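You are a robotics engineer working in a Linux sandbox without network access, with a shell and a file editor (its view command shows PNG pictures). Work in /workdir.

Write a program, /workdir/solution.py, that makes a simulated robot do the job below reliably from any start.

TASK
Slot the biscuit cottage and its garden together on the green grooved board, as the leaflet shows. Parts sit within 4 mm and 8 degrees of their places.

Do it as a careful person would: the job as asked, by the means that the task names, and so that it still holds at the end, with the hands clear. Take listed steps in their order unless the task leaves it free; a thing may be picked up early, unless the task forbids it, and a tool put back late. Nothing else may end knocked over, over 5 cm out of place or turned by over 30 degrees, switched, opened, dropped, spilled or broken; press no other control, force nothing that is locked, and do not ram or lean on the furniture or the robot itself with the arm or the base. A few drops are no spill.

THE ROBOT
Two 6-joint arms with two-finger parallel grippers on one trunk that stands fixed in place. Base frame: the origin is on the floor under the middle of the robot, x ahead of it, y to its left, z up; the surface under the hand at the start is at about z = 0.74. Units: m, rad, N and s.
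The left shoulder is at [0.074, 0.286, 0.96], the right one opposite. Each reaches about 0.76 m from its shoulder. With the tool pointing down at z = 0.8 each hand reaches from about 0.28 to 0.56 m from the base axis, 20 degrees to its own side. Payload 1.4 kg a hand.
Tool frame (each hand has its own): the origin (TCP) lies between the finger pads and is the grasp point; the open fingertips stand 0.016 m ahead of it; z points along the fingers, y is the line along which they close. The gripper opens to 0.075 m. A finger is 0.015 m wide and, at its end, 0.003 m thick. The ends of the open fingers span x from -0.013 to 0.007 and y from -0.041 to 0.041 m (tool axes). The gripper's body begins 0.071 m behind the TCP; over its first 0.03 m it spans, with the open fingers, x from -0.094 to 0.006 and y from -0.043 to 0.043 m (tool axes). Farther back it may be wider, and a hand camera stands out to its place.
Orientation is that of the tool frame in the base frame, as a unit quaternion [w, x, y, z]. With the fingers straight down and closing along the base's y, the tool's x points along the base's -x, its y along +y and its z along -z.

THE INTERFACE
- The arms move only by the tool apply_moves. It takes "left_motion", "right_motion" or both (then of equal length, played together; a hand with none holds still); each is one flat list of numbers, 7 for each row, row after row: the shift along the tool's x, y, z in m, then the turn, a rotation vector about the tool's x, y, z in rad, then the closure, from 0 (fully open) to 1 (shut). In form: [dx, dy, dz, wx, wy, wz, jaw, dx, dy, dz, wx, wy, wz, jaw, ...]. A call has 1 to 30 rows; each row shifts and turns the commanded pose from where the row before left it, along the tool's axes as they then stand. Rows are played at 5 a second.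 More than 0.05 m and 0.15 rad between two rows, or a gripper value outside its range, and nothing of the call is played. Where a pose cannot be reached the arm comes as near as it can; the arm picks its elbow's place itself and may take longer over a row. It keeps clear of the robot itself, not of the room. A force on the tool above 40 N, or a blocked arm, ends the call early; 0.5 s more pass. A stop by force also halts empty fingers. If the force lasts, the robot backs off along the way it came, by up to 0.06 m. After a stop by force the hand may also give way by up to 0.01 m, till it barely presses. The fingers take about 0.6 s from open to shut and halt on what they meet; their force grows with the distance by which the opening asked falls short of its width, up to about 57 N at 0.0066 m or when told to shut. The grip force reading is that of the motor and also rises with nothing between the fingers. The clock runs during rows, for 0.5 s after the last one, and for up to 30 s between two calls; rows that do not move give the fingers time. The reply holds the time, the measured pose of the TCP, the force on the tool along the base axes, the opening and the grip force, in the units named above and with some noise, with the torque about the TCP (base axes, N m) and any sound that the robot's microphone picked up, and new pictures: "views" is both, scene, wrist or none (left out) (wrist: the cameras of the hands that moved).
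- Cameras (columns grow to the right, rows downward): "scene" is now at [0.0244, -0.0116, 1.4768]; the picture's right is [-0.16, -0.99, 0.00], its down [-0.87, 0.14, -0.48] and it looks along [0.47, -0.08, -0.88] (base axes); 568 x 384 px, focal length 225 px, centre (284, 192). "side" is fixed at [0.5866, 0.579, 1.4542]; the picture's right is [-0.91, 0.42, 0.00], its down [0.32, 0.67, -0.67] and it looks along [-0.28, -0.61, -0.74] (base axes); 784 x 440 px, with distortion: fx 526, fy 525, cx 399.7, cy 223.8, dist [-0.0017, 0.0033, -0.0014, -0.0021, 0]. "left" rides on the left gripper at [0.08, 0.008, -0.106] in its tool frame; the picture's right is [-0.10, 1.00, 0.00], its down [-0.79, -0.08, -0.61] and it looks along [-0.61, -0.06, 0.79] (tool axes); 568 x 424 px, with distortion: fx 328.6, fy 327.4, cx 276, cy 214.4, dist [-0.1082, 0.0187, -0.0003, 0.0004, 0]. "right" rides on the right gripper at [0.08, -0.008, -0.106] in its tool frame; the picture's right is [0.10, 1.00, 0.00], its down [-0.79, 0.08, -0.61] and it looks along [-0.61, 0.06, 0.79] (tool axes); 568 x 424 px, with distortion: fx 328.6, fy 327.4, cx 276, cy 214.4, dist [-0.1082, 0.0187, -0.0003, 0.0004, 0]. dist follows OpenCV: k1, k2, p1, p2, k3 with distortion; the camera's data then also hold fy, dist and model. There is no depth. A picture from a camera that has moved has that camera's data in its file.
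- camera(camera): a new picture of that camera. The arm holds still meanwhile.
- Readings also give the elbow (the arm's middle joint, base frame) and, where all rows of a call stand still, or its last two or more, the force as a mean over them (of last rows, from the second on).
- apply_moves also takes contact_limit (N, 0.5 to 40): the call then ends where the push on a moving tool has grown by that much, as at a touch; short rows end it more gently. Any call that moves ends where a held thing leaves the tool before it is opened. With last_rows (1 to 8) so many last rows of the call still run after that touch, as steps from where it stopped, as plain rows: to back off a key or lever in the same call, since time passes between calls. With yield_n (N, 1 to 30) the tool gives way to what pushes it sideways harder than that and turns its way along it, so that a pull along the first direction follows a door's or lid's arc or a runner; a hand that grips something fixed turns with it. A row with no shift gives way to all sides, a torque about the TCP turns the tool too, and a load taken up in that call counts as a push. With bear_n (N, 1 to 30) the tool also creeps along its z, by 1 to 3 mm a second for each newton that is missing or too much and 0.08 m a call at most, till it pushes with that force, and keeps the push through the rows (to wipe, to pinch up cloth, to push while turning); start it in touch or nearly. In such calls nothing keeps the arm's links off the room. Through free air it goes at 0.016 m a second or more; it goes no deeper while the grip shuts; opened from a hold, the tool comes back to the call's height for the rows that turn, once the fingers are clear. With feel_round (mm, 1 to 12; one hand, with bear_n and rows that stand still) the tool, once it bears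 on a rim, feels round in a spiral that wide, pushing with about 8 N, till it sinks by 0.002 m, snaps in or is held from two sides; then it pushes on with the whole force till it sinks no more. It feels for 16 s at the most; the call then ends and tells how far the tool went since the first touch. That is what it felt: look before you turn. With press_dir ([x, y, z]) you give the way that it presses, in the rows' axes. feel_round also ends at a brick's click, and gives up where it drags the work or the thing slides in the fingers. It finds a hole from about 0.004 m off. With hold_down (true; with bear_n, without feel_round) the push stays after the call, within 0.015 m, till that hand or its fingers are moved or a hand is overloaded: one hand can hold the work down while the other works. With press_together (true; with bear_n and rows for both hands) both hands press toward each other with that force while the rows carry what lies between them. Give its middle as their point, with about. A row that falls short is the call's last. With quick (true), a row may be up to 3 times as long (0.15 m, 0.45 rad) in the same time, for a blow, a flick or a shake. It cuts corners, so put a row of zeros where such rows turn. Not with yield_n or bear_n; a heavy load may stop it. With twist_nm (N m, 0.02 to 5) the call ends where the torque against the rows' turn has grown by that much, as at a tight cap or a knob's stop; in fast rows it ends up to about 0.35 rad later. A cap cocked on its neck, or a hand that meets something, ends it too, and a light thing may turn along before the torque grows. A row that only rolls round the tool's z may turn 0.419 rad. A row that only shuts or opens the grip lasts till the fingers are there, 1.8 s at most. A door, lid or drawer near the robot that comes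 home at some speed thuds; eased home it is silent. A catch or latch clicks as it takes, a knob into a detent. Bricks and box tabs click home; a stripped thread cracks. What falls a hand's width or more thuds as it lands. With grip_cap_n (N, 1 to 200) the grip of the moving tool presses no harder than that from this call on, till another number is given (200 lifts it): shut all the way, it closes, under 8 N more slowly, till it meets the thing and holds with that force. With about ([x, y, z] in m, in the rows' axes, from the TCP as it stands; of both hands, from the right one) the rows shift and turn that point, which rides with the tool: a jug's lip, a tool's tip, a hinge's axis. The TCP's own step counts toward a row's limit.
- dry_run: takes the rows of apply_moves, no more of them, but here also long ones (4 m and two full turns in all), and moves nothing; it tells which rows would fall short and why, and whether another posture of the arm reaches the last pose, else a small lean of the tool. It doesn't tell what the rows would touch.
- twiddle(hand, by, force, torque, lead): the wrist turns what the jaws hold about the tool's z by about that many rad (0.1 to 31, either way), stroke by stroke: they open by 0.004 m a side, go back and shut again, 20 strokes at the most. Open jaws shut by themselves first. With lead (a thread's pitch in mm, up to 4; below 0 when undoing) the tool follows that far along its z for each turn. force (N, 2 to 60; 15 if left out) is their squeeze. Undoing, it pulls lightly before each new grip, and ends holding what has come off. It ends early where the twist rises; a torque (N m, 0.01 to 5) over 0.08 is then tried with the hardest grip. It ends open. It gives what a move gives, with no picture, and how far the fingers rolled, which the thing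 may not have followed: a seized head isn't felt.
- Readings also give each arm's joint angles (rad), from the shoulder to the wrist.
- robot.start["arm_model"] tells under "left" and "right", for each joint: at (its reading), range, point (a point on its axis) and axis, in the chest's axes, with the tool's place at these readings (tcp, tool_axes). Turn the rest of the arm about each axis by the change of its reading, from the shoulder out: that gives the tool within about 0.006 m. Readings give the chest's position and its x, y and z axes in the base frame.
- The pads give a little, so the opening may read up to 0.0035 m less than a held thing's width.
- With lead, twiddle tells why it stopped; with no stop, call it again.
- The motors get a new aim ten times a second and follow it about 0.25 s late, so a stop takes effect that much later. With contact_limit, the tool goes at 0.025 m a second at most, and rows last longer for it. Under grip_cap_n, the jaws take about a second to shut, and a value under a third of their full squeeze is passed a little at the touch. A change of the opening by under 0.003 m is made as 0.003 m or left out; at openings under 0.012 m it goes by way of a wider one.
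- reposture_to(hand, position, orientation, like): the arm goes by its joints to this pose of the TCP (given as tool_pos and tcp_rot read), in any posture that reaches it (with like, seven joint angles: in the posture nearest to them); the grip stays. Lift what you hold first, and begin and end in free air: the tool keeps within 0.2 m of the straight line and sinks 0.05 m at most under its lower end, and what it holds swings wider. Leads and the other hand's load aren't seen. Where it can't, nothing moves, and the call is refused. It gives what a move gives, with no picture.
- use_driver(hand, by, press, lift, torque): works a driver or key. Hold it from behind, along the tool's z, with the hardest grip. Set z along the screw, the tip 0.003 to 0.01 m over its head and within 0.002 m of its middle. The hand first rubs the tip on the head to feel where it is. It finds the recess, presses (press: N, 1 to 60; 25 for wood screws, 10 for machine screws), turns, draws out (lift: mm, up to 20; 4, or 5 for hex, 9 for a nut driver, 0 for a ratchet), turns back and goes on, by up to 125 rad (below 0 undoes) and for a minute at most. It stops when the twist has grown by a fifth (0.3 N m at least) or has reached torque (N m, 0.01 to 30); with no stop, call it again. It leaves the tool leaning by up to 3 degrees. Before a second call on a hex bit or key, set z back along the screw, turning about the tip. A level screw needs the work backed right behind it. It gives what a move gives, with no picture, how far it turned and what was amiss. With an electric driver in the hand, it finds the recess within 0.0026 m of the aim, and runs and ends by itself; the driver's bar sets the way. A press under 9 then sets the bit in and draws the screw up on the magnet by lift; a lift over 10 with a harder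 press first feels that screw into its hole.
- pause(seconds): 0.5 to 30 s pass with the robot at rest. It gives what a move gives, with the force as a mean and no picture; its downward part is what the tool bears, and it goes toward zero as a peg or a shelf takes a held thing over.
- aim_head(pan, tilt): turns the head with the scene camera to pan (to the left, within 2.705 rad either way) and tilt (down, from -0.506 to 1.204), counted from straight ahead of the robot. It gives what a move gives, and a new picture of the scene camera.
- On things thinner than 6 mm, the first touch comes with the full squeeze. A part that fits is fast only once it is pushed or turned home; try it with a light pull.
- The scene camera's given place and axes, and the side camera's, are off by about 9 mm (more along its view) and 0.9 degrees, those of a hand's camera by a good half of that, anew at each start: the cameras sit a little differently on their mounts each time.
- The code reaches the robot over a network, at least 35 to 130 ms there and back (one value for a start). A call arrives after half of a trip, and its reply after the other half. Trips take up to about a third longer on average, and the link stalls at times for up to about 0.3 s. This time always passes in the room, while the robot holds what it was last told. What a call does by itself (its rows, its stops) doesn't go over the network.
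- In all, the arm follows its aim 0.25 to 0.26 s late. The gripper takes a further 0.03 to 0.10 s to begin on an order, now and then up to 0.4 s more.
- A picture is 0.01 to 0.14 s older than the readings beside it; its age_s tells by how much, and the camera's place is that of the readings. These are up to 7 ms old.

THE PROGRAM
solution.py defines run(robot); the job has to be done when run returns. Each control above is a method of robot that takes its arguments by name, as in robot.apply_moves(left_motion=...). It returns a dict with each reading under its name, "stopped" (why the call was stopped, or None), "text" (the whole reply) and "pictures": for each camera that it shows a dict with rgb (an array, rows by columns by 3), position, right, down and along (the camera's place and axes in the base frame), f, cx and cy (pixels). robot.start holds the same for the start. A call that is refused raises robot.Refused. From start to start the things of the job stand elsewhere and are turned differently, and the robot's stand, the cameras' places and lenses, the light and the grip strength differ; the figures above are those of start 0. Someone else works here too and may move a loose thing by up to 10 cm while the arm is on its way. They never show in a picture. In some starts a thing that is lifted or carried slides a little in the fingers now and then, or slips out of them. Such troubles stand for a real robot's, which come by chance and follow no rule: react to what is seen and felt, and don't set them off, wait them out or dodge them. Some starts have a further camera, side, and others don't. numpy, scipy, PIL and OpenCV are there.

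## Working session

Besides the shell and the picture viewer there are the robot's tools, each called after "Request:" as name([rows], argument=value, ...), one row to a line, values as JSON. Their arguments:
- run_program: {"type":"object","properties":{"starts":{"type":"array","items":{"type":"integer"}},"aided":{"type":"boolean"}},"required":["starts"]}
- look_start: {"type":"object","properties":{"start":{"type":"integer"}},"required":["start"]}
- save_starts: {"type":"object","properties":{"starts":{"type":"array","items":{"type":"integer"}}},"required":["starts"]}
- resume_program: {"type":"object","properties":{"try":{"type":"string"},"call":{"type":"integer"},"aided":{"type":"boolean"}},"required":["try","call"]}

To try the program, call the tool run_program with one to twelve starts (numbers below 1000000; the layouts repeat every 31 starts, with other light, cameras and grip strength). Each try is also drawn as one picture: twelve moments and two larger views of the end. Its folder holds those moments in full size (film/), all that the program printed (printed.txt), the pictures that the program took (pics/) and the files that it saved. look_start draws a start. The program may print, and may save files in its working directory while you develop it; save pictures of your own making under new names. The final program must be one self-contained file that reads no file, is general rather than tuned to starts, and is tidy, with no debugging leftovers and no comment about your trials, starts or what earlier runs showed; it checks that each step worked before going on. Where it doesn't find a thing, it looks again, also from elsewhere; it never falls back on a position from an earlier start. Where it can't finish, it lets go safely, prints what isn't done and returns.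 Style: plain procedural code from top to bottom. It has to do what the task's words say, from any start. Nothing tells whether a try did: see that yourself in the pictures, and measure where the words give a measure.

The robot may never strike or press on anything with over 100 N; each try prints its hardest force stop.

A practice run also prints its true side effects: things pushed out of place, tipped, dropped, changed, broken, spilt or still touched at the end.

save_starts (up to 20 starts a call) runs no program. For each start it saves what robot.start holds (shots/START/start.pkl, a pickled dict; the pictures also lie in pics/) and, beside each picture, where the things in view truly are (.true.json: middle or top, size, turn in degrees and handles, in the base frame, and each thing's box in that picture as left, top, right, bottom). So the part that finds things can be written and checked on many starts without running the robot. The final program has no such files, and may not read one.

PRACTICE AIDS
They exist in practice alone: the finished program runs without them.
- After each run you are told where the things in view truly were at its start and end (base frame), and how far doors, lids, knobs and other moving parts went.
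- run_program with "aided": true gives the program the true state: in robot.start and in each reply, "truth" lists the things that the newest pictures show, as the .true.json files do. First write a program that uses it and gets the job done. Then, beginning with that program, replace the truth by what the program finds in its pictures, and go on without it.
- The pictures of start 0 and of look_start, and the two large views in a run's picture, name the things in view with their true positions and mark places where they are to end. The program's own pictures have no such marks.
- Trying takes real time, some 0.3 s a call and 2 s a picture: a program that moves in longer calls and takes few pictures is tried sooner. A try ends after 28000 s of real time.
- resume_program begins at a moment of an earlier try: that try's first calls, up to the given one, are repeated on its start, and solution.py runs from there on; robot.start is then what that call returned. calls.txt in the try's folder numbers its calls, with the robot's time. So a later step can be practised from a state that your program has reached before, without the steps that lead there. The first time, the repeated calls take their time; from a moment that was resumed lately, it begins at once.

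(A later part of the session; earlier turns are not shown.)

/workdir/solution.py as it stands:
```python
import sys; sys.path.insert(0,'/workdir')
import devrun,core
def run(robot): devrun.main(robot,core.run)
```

View /workdir/v/o.png

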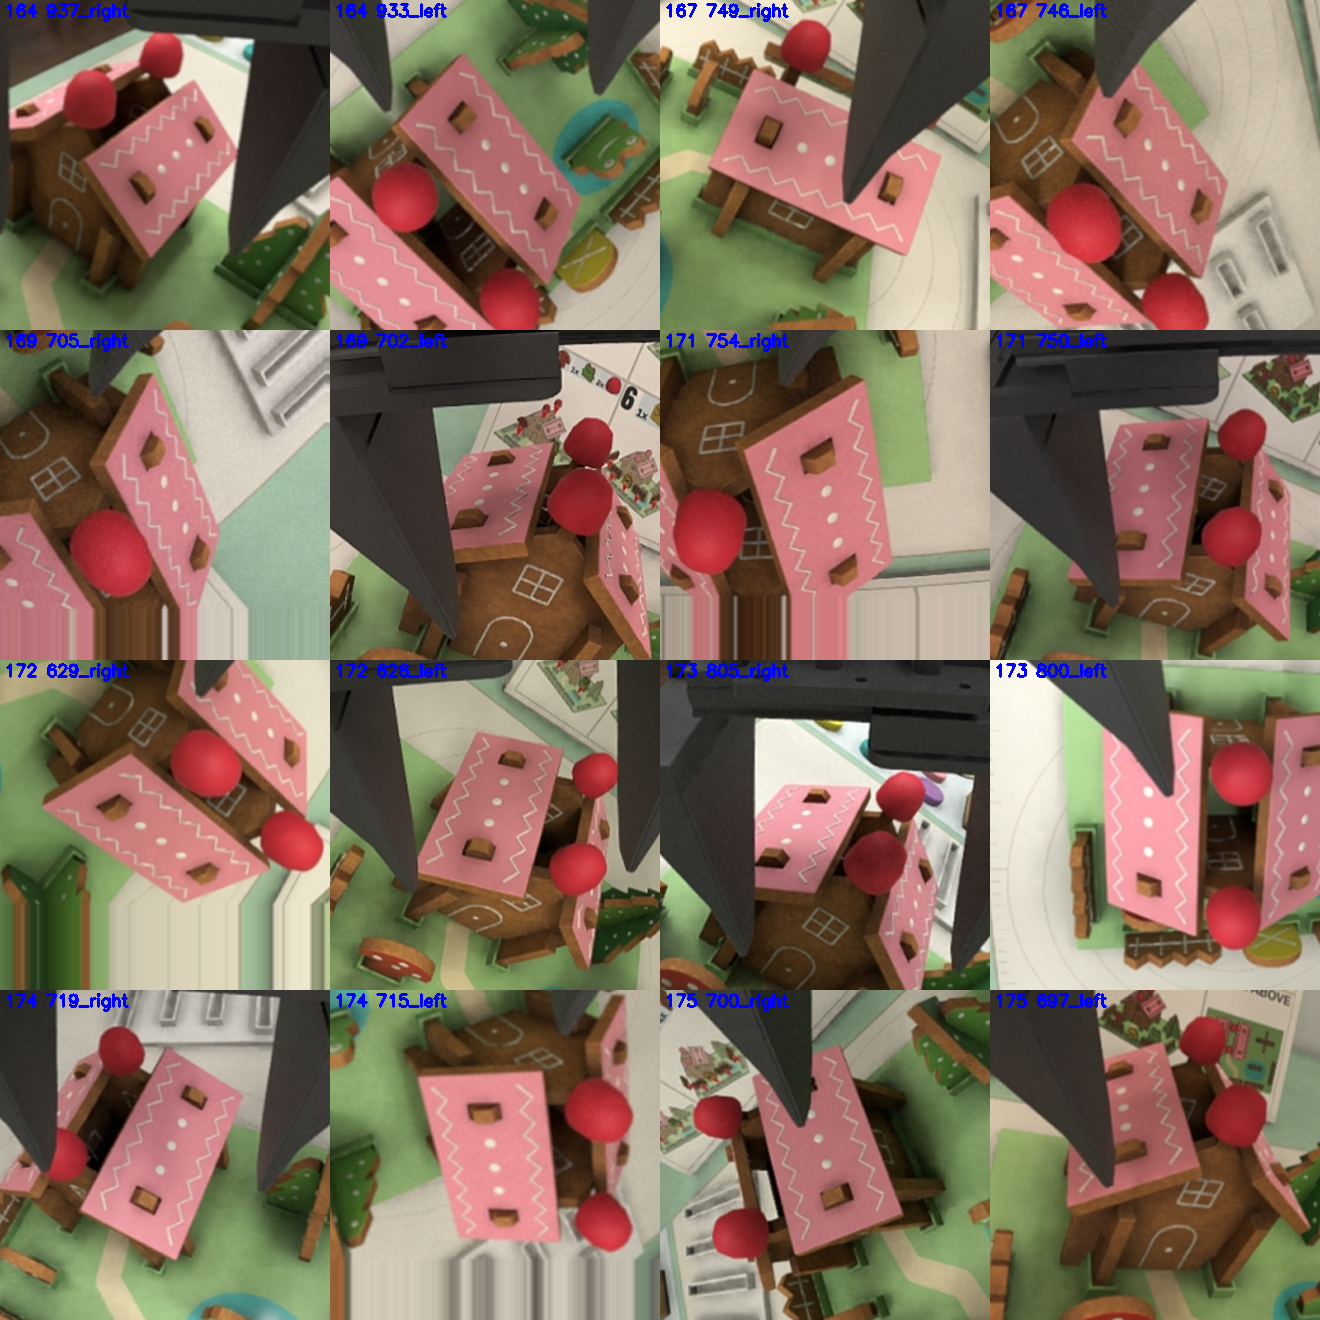

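```bash
cd /workdir && cp -r src src_v15 && ls runs/076_start175 && cat mk.sh && cat src/b_solids.py src/e_vision.py
```

```text
calls.txt
dev.txt
film
film.png
lens.pkl
log.pkl
pics
plays.txt
printed.txt
solution.py
steps.pkl
#!/bin/bash
# builds the self-contained solution.py
python3 - <<'PY'
import glob
parts=[open(f).read().strip('\n') for f in sorted(glob.glob('/workdir/src/*.py'))]
open('/workdir/solution.py','w').write('\n\n\n'.join(parts)+'\n')
PY
python3 -m pyflakes /workdir/solution.py 2>/dev/null; python3 -c "import ast;ast.parse(open('/workdir/solution.py').read())" && wc /workdir/solution.py
# ---------------------------------------------------------------- solids

PAINTS = {
    "mat": (215, 210, 200), "rack": (205, 204, 200), "lawn": (140, 185, 115),
    "rail": (165, 215, 135), "pond": (65, 175, 170), "path": (230, 212, 175),
    "biscuit": (170, 105, 55), "leaf": (115, 160, 60), "fir": (45, 105, 60),
    "red": (190, 45, 45), "yellow": (205, 175, 55), "pink": (228, 140, 155),
    "finger": (55, 55, 55),
}
PAINT = {name: i for i, name in enumerate(PAINTS)}
RGB = np.array(list(PAINTS.values()), float)
UPRIGHT = turn(x=90 * DEG)


def rectangle(x, y, length, width):
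    return np.array([(-1, -1), (1, -1), (1, 1), (-1, 1)]) * (length / 2, width / 2) + (x, y)


def ellipse(x, y, a, b, count=36):
    angle = np.arange(count) * 2 * np.pi / count
    return np.c_[x + a * np.cos(angle), y + b * np.sin(angle)]


def mirrored(half):
    """The whole outline from its right half, listed from the foot to the top."""
    half = np.array(half, float)
    return np.r_[half, half[half[:, 0] > 0][::-1] * (-1, 1)]


def spaced(a, b, step):
    count = max(1, round(np.linalg.norm(b - a) / step))
    return a + (b - a) * ((np.arange(count)[:, None] + 0.5) / count)


def within_outline(a, b, uv):
    u, v = uv[:, :1], uv[:, 1:2]
    slope = (b[:, 0] - a[:, 0]) / (b[:, 1] - a[:, 1] + 1e-15)
    crossed = ((a[:, 1] > v) != (b[:, 1] > v)) & (u < a[:, 0] + (v - a[:, 1]) * slope)
    return crossed.sum(1) % 2 == 1


def prism(loops, low, high, face, side, frame=np.eye(4), step=3.0):
    """An outline (anticlockwise, then holes clockwise; mm) drawn out from low to high.

    Its edge points are what pictures are matched with; its skin is what the hands keep clear of."""
    loops = [np.array(loop, float) * MM for loop in loops]
    low, high, step = low * MM, high * MM, step * MM
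    a = np.concatenate(loops)
    b = np.concatenate([np.roll(loop, -1, 0) for loop in loops])
    way = unit(b - a)
    before = unit(a - np.concatenate([np.roll(loop, 1, 0) for loop in loops]))
    levels = (low, high) if high - low > MM else (high,)
    lines = [(np.r_[p, z], np.r_[q, z]) for p, q in zip(a, b) for z in levels]
    lines += [(np.r_[p, low], np.r_[p, high]) for p in a[(way * before).sum(1) < 0.85] if len(levels) == 2]
    rows = [spaced(p, q, step) for p, q in lines]
    tangents = np.concatenate([np.tile(unit(q - p), (len(row), 1)) for row, (p, q) in zip(rows, lines)])
    points = np.concatenate(rows)
    grid = np.mgrid[a[:, 0].min():a[:, 0].max():0.004, a[:, 1].min():a[:, 1].max():0.004].reshape(2, -1).T
    grid = grid[within_outline(a, b, grid)]
    skin = np.concatenate([points] + [np.c_[grid, np.full(len(grid), z)] for z in levels])
    return {"frame": frame, "a": a, "b": b, "out": np.c_[way[:, 1], -way[:, 0]],
            "box": np.array([np.r_[a.min(0), low], np.r_[a.max(0), high]]),
            "face": PAINT[face], "side": PAINT[side], "skin": carry(frame, skin),
            "points": carry(frame, points), "tangents": tangents @ frame[:3, :3].T, "normals": 0 * points}


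def lump(corners, paint, step):
    """The convex body round these corners (mm), with a skin of points this far apart."""
    corners = np.array(corners, float) * MM
    hull = ConvexHull(corners)
    skin = np.concatenate([spaced(p, c, step * MM / 2) for a, b, c in corners[hull.simplices]
                           for p in spaced(a, b, step * MM / 2)])
    skin = np.r_[corners, skin]
    skin = skin[np.unique(np.round(skin / (step * MM)), axis=0, return_index=True)[1]]
    none = np.zeros((0, 3))
    return {"frame": np.eye(4), "planes": np.unique(hull.equations.round(7), axis=0), "face": PAINT[paint],
            "box": np.array([corners.min(0), corners.max(0)]), "skin": skin, "pad": (0.6 * step - 1.8) * MM,
            "points": none, "tangents": none, "normals": none}


def dome(profile, paint):
    """A round body from its (radius, height) profile; its outline in a picture depends on the view."""
    solid = lump([(x, y, z) for radius, z in profile for x, y in ellipse(0, 0, radius, radius, 20)], paint, 4)
    ring = ellipse(0, 0, 1, 1, 30)
    points = [np.c_[ring * profile[0, 0], np.zeros(len(ring))]]
    tangents, normals = [np.c_[ring[:, ::-1] * (-1, 1), np.zeros(len(ring))]], [0 * points[0]]
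    for a, b in zip(profile, profile[1:]):
        up, out = unit(b - a) * (-1, 1)
        for radius, z in spaced(a, b, 2.5):
            points.append(np.c_[ring * radius, np.full(len(ring), z)])
            normals.append(np.c_[ring * out, np.full(len(ring), up)])
            tangents.append(0 * points[0])
    return dict(solid, points=np.concatenate(points) * MM, tangents=np.concatenate(tangents),
                normals=np.concatenate(normals))


def hit_prism(solid, eye, rays):
    a, b, out = solid["a"], solid["b"], solid["out"]
    low, high = solid["box"][:, 2]
    front = ((eye[:2] - a) * out).sum(1)
    rate = rays[:, :2] @ out.T
    far = -front / np.minimum(rate, -1e-12)
    along = ((eye[:2] - a) * (b - a)).sum(1) + far * (rays[:, :2] @ (b - a).T)
    level = eye[2] + far * rays[:, 2:]
    met = (front > 0) & (along >= 0) & (along <= ((b - a) ** 2).sum(1)) & (level >= low) & (level <= high)
    far = np.where(met & (rate < 0), far, np.inf)
    normal = np.c_[out[far.argmin(1)], np.zeros(len(rays))]
    far = far.min(1)
    paint = np.full(len(rays), solid["side"])
    if not low <= eye[2] <= high:
        cap = (np.clip(eye[2], low, high) - eye[2]) / rays[:, 2]
        met = (cap > 0) & within_outline(a, b, eye[:2] + cap[:, None] * rays[:, :2])
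        far[met], paint[met], normal[met] = cap[met], solid["face"], (0, 0, np.sign(eye[2] - high))
    return far, paint, normal


def hit_lump(solid, eye, rays):
    planes = solid["planes"]
    rate = rays @ planes[:, :3].T + 1e-15
    far = -(planes[:, :3] @ eye + planes[:, 3]) / rate
    enter = np.where(rate < 0, far, -np.inf)
    leave = np.where(rate > 0, far, np.inf).min(1)
    far = np.where((enter.max(1) < leave) & (leave > 0), enter.max(1), np.inf)
    return far, np.full(len(rays), solid["face"]), planes[enter.argmax(1), :3]


def cast(bodies, eye, rays):
    """Distance, paint, surface normal and body number of what each ray meets first."""
    far = np.where(rays[:, 2] < 0, (TABLE_Z - 0.01 - eye[2]) / np.minimum(rays[:, 2], -1e-9), 9.0)
    paint = np.full(len(rays), PAINT["mat"])
    normal = np.tile((0.0, 0.0, 1.0), (len(rays), 1))
    owner = np.full(len(rays), -1)
    for number, body in enumerate(bodies):
        for solid in body["solids"]:
            frame = body["pose"] @ solid["frame"]
            start = carry(inv(frame), eye)
            to_middle = frame[:3, :3] @ (solid["box"].mean(0) - start)
            radius = np.linalg.norm(solid["box"][1] - solid["box"][0]) / 2
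            near = np.flatnonzero(to_middle @ to_middle - (rays @ to_middle) ** 2 < radius ** 2)
            local = rays[near] @ frame[:3, :3] + 1e-15
            slabs = (solid["box"][:, None] + [[[-1e-6]], [[1e-6]]] - start) / local
            inside = slabs.min(0).max(1) < slabs.max(0).min(1)
            if inside.any():
                near = near[inside]
                t, p, n = (hit_lump if "planes" in solid else hit_prism)(solid, start, local[inside])
                first = t < far[near]
                near = near[first]
                far[near], paint[near], owner[near] = t[first], p[first], number
                normal[near] = n[first] @ frame[:3, :3].T
    return far, paint, normal, owner


# ---------------------------------------------------------------- fitting shapes to pictures

LOG_AXES = np.array([[1 / 3, 1, 0.5], [1 / 3, -1, 0.5], [1 / 3, 0, -1]])


def tones(rgb):
    """Log brightness and two log colour ratios; a colour cast only adds to them."""
    return np.log(np.asarray(rgb, np.float32) + 8) @ LOG_AXES.astype(np.float32)


def camera_pose(picture):
    pose = shift(*picture["position"])
    pose[:3, :3] = Rotation.from_matrix(np.c_[picture["right"], picture["down"], picture["along"]]).as_matrix()
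    return pose


def make_view(picture):
    rgb = cv2.GaussianBlur(picture["rgb"].astype(np.float32), (0, 0), 0.6)
    return {"pose": camera_pose(picture), "rgb": rgb, "tones": tones(rgb),
            "focal": np.array([picture["f"], picture.get("fy", picture["f"])]),
            "centre": np.array([picture["cx"], picture["cy"]]) - 0.5,
            "dist": np.array(picture.get("dist", np.zeros(5)), float)}


def project(view, points):
    """Pixels of these points; those behind the camera or far aside land outside the picture."""
    local = carry(inv(view["pose"]), points)
    x, y = np.clip(local[:, :2] / np.maximum(local[:, 2:], 1e-6), -2, 2).T
    k1, k2, p1, p2, k3 = view["dist"]
    r2 = x * x + y * y
    gain = 1 + r2 * (k1 + r2 * (k2 + r2 * k3))
    bent = np.c_[x * gain + 2 * p1 * x * y + p2 * (r2 + 2 * x * x),
                 y * gain + 2 * p2 * x * y + p1 * (r2 + 2 * y * y)]
    return np.where(local[:, 2:] > 0.01, bent * view["focal"] + view["centre"], -1e4)


def rays_through(view, pixels):
    flat = (np.asarray(pixels, float) - view["centre"]) / view["focal"]
    flat = cv2.undistortPoints(flat.reshape(-1, 1, 2), np.eye(3), view["dist"])[:, 0]
    return unit(np.c_[flat, np.ones(len(flat))]) @ view["pose"][:3, :3].T


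def in_picture(view, pixels, border):
    size = view["rgb"].shape[1::-1]
    return ((pixels > border) & (pixels < np.array(size) - 1 - border)).all(-1)


def sample(image, pixels):
    pixels = pixels.astype(np.float32)
    return cv2.remap(image, pixels[..., 0], pixels[..., 1], cv2.INTER_LINEAR, borderMode=cv2.BORDER_REPLICATE)


def visible_edges(view, movers, others, coarse=False):
    """Points on the movers' edges that the camera can see, with the change of tone across each.

    An edge that shows only by its shading counts for less than one between two colours."""
    solids = [(body["pose"], solid) for body in movers for solid in body["solids"]]
    points = np.concatenate([carry(pose, solid["points"]) for pose, solid in solids])
    tangents, normals = (np.concatenate([solid[key] @ pose[:3, :3].T for pose, solid in solids])
                         for key in ("tangents", "normals"))
    eye, bodies = view["pose"][:3, 3], movers + others
    sight = unit(points - eye)
    tangents = tangents + np.cross(normals, sight)
    index = np.flatnonzero(in_picture(view, project(view, points), 3) & (np.abs((normals * sight).sum(1)) < 0.11))
    away = np.linalg.norm(points[index] - eye, axis=1)
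    index = index[cast(bodies, eye, sight[index])[0] > away - 0.3 * MM]
    if len(index) == 0:
        return None
    points, tangents = points[index], tangents[index]
    pixels = project(view, points)
    along = project(view, points + tangents * MM) - pixels
    across = unit(along)[:, ::-1] * (1, -1)
    _, paint, normal, _ = cast(bodies, eye, rays_through(view, np.r_[pixels - 1.3 * across, pixels + 1.3 * across]))
    shade = 0.62 + 0.38 * normal[:, 2:]
    before, after = np.split(tones(RGB[paint] * np.maximum(shade, 0.45)), 2)
    step = after - before
    colour, slant = (np.linalg.norm(each, axis=1) for each in (step[:, 1:], np.cross(tangents, sight[index])))
    contrast = colour - 0.08 if coarse else np.linalg.norm(step, axis=1)
    keep = (contrast > 0.12) & (slant > 0.12)
    if keep.sum() < 6:
        return None
    blur = np.hypot(1, 0.4 * MM * view["focal"][0] / np.linalg.norm(points - eye, axis=1))
    weight = np.clip(np.linalg.norm(along, axis=1) / 1.5, 0.15, 1) * np.interp(colour, (0.05, 0.3), (0.4, 1))
    return {"points": points[keep], "across": across[keep], "step": step[keep], "colour": colour[keep],
            "blur": blur[keep], "weight": weight[keep]}


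def edge_response(view, edges, pixels, coarse):
    """How well the picture shows each edge (first axis) at these pixels: about 1 for a clean match.

    Where the colour changes enough, and in a coarse search, brightness counts for little: shadows change it."""
    scale = np.ones_like(edges["step"])
    scale[:, 0] = 0.15 if coarse else np.interp(edges["colour"], (0.25, 0.6), (0.67, 0.2))
    across = edges["across"][:, None] * (2.0 if coarse else 1.3)
    seen = (sample(view["tones"], pixels + across) - sample(view["tones"], pixels - across)) * scale[:, None]
    step = edges["step"] * scale
    match = (seen * step[:, None]).sum(2) / np.maximum((step * step).sum(1), 0.03)[:, None]
    alike = (unit(seen) * unit(step)[:, None]).sum(2)
    return np.maximum(match, 0) * np.maximum(alike, 0) ** (4 if coarse else 2)


def best_slide(view, edges, span):
    """The shift in the picture (pixels) under which most edges match."""
    edges = {key: value[::len(value) // 500 + 1] for key, value in edges.items()}
    line = np.arange(-span, span + 0.1, 1.5)
    slides = np.stack(np.meshgrid(line, line), -1).reshape(-1, 2)
    match = np.minimum(edge_response(view, edges, project(view, edges["points"])[:, None] + slides, True), 0.6)
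    score = (edges["weight"] @ match).reshape(len(line), -1)
    score = cv2.GaussianBlur(score, (0, 0), 0.8).ravel() * (1 - 0.15 * (slides ** 2).sum(1) / span ** 2)
    return slides[score.argmax()]


def find_edges(view, edges, pixels, span):
    """The pixel of each edge in the picture, sought across it, and how clearly it shows."""
    offsets = np.arange(-span - 0.5, span + 0.6, 0.5)
    across = edges["across"][:, None]
    line = pixels[:, None] + offsets[:, None] * across
    match = edge_response(view, edges, line, span > 5) * in_picture(view, line, 2)
    peak = (match >= np.roll(match, 1, 1)) & (match >= np.roll(match, -1, 1))
    peak[:, [0, -1]] = False
    merit = peak * np.sqrt(np.minimum(match, 1.0)) * np.exp(-0.5 * (offsets / span) ** 2)
    rows, best = np.arange(len(line)), merit.argmax(1)
    clear = np.clip((match[rows, best] * peak[rows, best] - 0.12) / 0.35, 0, 1)
    near = np.arange(-1.5, 1.6, 0.25)
    line = line[rows, best][:, None] + near[:, None] * across
    slope = sample(view["rgb"], line + 0.6 * across) - sample(view["rgb"], line - 0.6 * across)
    slope = np.maximum((slope * unit(slope[:, 4:9].sum(1))[:, None]).sum(2), 0)
    top = np.maximum(slope - 0.7 * slope.max(1, keepdims=True), 0) + 1e-9
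    return (line * top[..., None]).sum(1) / top.sum(1)[:, None], clear


def pixel_rates(view, points, across, frame):
    """How far each edge point moves across its edge (pixels) as its body moves in this frame."""
    pixels = project(view, points)
    pull = np.stack([((project(view, points + d) - pixels) * across).sum(1) for d in np.eye(3) * 1e-5], 1) / 1e-5
    return np.c_[pull, np.cross(points - frame[:3, 3], pull)] @ np.kron(np.eye(2), frame[:3, :3])


def fit(view, movers, others, frame, prior):
    """The small motion, in frame, that brings the movers onto the picture.

    prior is the covariance of that motion. Returns it with the covariance that is left, the share
    of the edges that then match and their number; None where the movers are out of sight."""
    edges = visible_edges(view, movers, others)
    if edges is None:
        return None
    rates = pixel_rates(view, edges["points"], edges["across"], frame)
    doubt = 3 * np.sqrt(np.percentile(((rates @ prior) * rates).sum(1), 80))
    spans = [span for span in (30, 20, 12, 8, 4) if span < 1.5 * doubt] + [3, 2.5]
    stiffness, six = np.linalg.inv(prior), np.zeros(6)
    for span in [None] * int(doubt > 10) + spans:
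        motion = frame @ from_six(six) @ inv(frame)
        moved = [dict(body, pose=motion @ body["pose"]) for body in movers]
        edges = visible_edges(view, moved, others, span is None or span > 5) or visible_edges(view, moved, others)
        if edges is None:
            return None
        pixels = project(view, edges["points"])
        if span is None:
            found, clear, width = pixels + best_slide(view, edges, min(doubt, 48)), np.full(len(pixels), 0.1), 50
        else:
            (found, clear), width = find_edges(view, edges, pixels, span), np.maximum(span / 2, edges["blur"])
        home = carry(inv(motion), edges["points"])
        for _ in range(4):
            points = carry(frame @ from_six(six) @ inv(frame), home)
            miss = ((found - project(view, points)) * edges["across"]).sum(1)
            rates = pixel_rates(view, points, edges["across"], frame @ from_six(six))
            weight = edges["weight"] * clear / (edges["blur"] * (1 + (miss / width) ** 2)) ** 2
            normal = rates.T @ (rates * weight[:, None]) + stiffness
            six = six + np.linalg.solve(normal, rates.T @ (weight * miss) - stiffness @ six)
    share = edges["weight"] @ ((np.abs(miss) < 1.05 * edges["blur"]) * (clear > 0.2)) / edges["weight"].sum()
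    return {"six": six, "cov": np.linalg.inv(normal), "share": share, "count": edges["weight"].sum()}
```

```bash
cd /workdir && cat src/f_world.py
```

```text
# ---------------------------------------------------------------- what is where (a Kalman filter)
# Each thing (shoulders and cameras too) has a pose in its parent's frame and six unknowns: the error
# of that pose. Each arm has twelve more: the lasting errors of its joint readings, and their play.

def spread(x, y, z, roll, pitch, yaw):
    """A covariance from uncertainties in mm and degrees."""
    return np.diag(np.square([x * MM, y * MM, z * MM, roll * DEG, pitch * DEG, yaw * DEG]))


def on_table(shift_mm, turn_deg):
    return spread(shift_mm, shift_mm, 0.01, 0.01, 0.01, turn_deg)


JOINT_ERROR, JOINT_PLAY, TOOL_ERROR = 0.045, 0.0025, 4 * MM
SHOULDER_ERROR = spread(15, 15, 15, 1e-4, 1e-4, 1e-4)
MOUNT_ERROR = spread(3, 4, 6, 0.35, 0.35, 0.35)
HEAD_ERROR = spread(8, 8, 10, 0.7, 0.7, 0.7)
FIT_ERROR = spread(0.15, 0.15, 0.15, 0.07, 0.07, 0.07)
EDGE_ON_ERROR = spread(3, 0, 3, 0, 3, 0)
SIZE_ERROR = {"board": 0.003, "house rack": 0.003, "garden rack": 0.003, "gumdrop": 0.04}
GROOVE_PLAY = spread(0.8, 0.4, 0.15, 0.5, 0.15, 0.4)
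GOOD_SHARE, CLEARLY_BETTER = 0.47, 1.25
ENOUGH = (0.77, 0.58, 0.0)


def reset_unknowns(world, name, cov):
    if name not in world["slots"]:
        world["slots"][name] = slice(len(world["cov"]), len(world["cov"]) + 6)
        world["cov"] = np.pad(world["cov"], (0, 6))
    slot = world["slots"][name]
    world["cov"][slot, :] = world["cov"][:, slot] = 0
    world["cov"][slot, slot] = cov


def put(world, name, kind, parent, local, cov):
    world["things"][name] = {"kind": kind, "parent": parent, "local": local}
    reset_unknowns(world, name, cov)


def loosen(world, name, cov):
    slot = world["slots"][name]
    world["cov"][slot, slot] += cov


def read_pose(reading, hand):
    w, x, y, z = reading[hand + "_tcp_rot"]
    pose = shift(*reading[hand + "_tool_pos"])
    pose[:3, :3] = Rotation.from_quat([x, y, z, w]).as_matrix()
    return pose


def joint_bias(world, hand):
    return world["bias"][hand + " error"] + world["bias"][hand + " play"]


def shoulder_of(world, hand):
    return world["things"][hand + " shoulder"]["local"]


def true_joints(world, hand):
    return world["joints"][hand] + joint_bias(world, hand)


def take_reading(world, reading):
    """Notes where the arms are; a joint that has moved has taken up its play anew."""
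    world["reading"] = reading
    for hand in HANDS:
        joints = joints_for(SHOULDER[hand], read_pose(reading, hand))
        kept = np.exp(-np.abs(joints - world["joints"].get(hand, joints)) / 0.02)
        world["joints"][hand] = joints
        slot = world["slots"][hand + " play"]
        world["bias"][hand + " play"] *= kept
        world["cov"][slot, :] *= kept[:, None]
        world["cov"][:, slot] *= kept
        world["cov"][slot, slot] += np.diag((1 - kept ** 2) * JOINT_PLAY ** 2)


def new_world(robot):
    """The arms as they read at the start: their joints may be well off, but the tools lie near where they read."""
    world = {"robot": robot, "things": {}, "slots": {}, "cov": np.zeros((0, 0)), "bias": {}, "joints": {},
             "aim": {}, "adrift": set(), "jaw": {}, "lens": {}, "random": np.random.default_rng(0), "failed": [],
             "drawn": np.zeros(3), "corners": np.array([(0.45, -0.33, TABLE_Z), (0.45, 0.2, TABLE_Z)]),
             "wall": -1.0, "leaflet": -1.0}
    for hand in HANDS:
        for name, sigma in ((hand + " error", JOINT_ERROR), (hand + " play", JOINT_PLAY)):
            world["bias"][name] = np.zeros(6)
            reset_unknowns(world, name, np.eye(6) * sigma ** 2)
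        put(world, hand + " shoulder", None, None, SHOULDER[hand], SHOULDER_ERROR)
        world["aim"][hand], world["jaw"][hand] = read_pose(robot.start, hand), 0.0
        picture = robot.start["pictures"].get(hand) or robot.camera(camera=hand)["pictures"][hand]
        world["lens"][hand] = make_view(picture)
        put(world, hand + " camera", None, hand, inv(world["aim"][hand]) @ camera_pose(picture), MOUNT_ERROR)
    take_reading(world, robot.start)
    for hand in HANDS:
        rates = rates_of(world, hand, pose_of(world, hand))[:3]
        both = world["cov"] @ rates.T
        world["cov"] -= both @ np.linalg.solve(rates @ both + np.eye(3) * TOOL_ERROR ** 2, both.T)
    return world


def pose_of(world, name):
    if name is None:
        return np.eye(4)
    if name in HANDS:
        return links_at(shoulder_of(world, name), true_joints(world, name))[-1]
    thing = world["things"][name]
    return pose_of(world, thing["parent"]) @ thing["local"]


def rates_of(world, name, frame):
    """How a thing moves, in this frame, with each of the filter's unknowns."""
    rates = np.zeros((6, len(world["cov"])))
    while name in world["things"]:
        rates[:, world["slots"][name]] = adjoint(inv(frame) @ pose_of(world, name))
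        name = world["things"][name]["parent"]
    if name in HANDS:
        links = links_at(shoulder_of(world, name), true_joints(world, name))
        rates[:, world["slots"][name + " shoulder"]] = adjoint(inv(frame) @ shoulder_of(world, name))
        screws = np.transpose([adjoint(inv(frame) @ link)[:, 3 + axis] for link, axis in zip(links, JOINT_AXES)])
        rates[:, world["slots"][name + " error"]] = rates[:, world["slots"][name + " play"]] = screws
    return rates


def children(world, parent):
    return [name for name, thing in world["things"].items() if thing["parent"] == parent and thing["kind"]]


def bodies_of(world, names):
    return [{"pose": pose_of(world, name), "solids": SHAPES[world["things"][name]["kind"]]} for name in names]


def all_but(world, names):
    return [name for name, thing in world["things"].items() if thing["kind"] and name not in names]


def arm_now(world, hand):
    return arm_bodies(shoulder_of(world, hand), true_joints(world, hand), world["reading"][hand + "_grip_width"] + MM)


def occluders(world, camera, names):
    """Everything but these things that may stand in the camera's way."""
    bodies = bodies_of(world, all_but(world, names))
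    for hand in HANDS:
        bodies += arm_now(world, hand)[:3 if camera == hand + " camera" else None]
    return bodies


def own_axes(world, name, cov):
    """A covariance in a thing's own axes, from one given at the tool that holds it, or else in the room's axes."""
    parent, pose = world["things"][name]["parent"], pose_of(world, name)
    turned = adjoint(inv(pose) @ (pose_of(world, parent) if parent in HANDS else shift(*pose[:3, 3])))
    return turned @ cov @ turned.T


def showing(world, name):
    """What a thing is known by: itself and what stands on it, but a white rack on the white mat by its parts alone."""
    return [name] * (name not in RACK_GROOVES) + children(world, name) or [name]


def track(world, view, name, slacks=()):
    """Matches a thing to the picture and, if it fits, learns from that.

    Each slack is a way in which the thing may have been displaced; one is taken only if it fits far
    better, and none for a biscuit seen edge on. Returns the share of edges that match, or None where
    the thing is out of sight."""
    view["pose"], frame, group = pose_of(world, view["camera"]), pose_of(world, name), showing(world, name)
    kind = world["things"][name]["kind"]
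    movers, others = bodies_of(world, group), occluders(world, view["camera"], group)
    rates = rates_of(world, name, frame) - rates_of(world, view["camera"], frame)
    sight = carry(inv(frame), view["pose"][:3, 3])
    known = rates @ world["cov"] @ rates.T + FIT_ERROR
    known[:3, :3] += np.outer(sight, sight) * SIZE_ERROR.get(kind, 0.008) ** 2
    if kind in HALF_OUTLINES and abs(unit(sight)[1]) < 0.3:
        known, slacks = known + EDGE_ON_ERROR, ()
    best = None
    for slack, enough in zip([np.zeros((6, 6))] + [own_axes(world, name, slack) for slack in slacks], ENOUGH):
        result = fit(view, movers, others, frame, known + slack)
        if result and (best is None or result["share"] > CLEARLY_BETTER * best["share"]):
            best = dict(result, slack=slack)
        if best and best["share"] > enough:
            break
    if best is None or best["count"] < 12:
        return None
    if best["share"] >= GOOD_SHARE:
        loosen(world, name, best["slack"])
        prior = known + best["slack"]
        gain = world["cov"] @ rates.T @ np.linalg.inv(prior)
        world["cov"] -= gain @ (prior - best["cov"]) @ gain.T
        change = gain @ best["six"]
        for key, slot in world["slots"].items():
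            if key in world["bias"]:
                world["bias"][key] += change[slot]
            elif key in world["things"]:
                thing = world["things"][key]
                thing["local"] = thing["local"] @ from_six(change[slot] * (1, 1, 1, 1, 1, thing["kind"] != "gumdrop"))
    return best["share"]


def put_rack(world, rack, pose, cov):
    put(world, rack, rack, None, pose, cov)
    for number, (kind, x, y, heading) in enumerate(RACK_GROOVES[rack]):
        put(world, f"{kind} {number + 1}", kind, rack, spot(x, y, RACK_TOP, heading), GROOVE_PLAY)
```

```bash
cd /workdir && ./mk.sh && cp solution.py final_v15.py && awk 'length>130' solution.py | wc -l && grep -n -E "open\(|import |print\(|/workdir|sys\." solution.py
```

```text
  2231  14762 113795 /workdir/solution.py
0
2:from contextlib import suppress
3:from functools import cache
4:from itertools import chain, islice, product
6:import cv2
7:import numpy as np
8:from scipy.spatial import ConvexHull, cKDTree
9:from scipy.spatial.transform import Rotation
2213:        print("Not done: the board or some of the kit was not found.")
2228:            print("The robot refused a call:", refusal)
2231:            print(f"Not done: {len(open_work(world, kind)[0])} x {kind} not in place.")
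```

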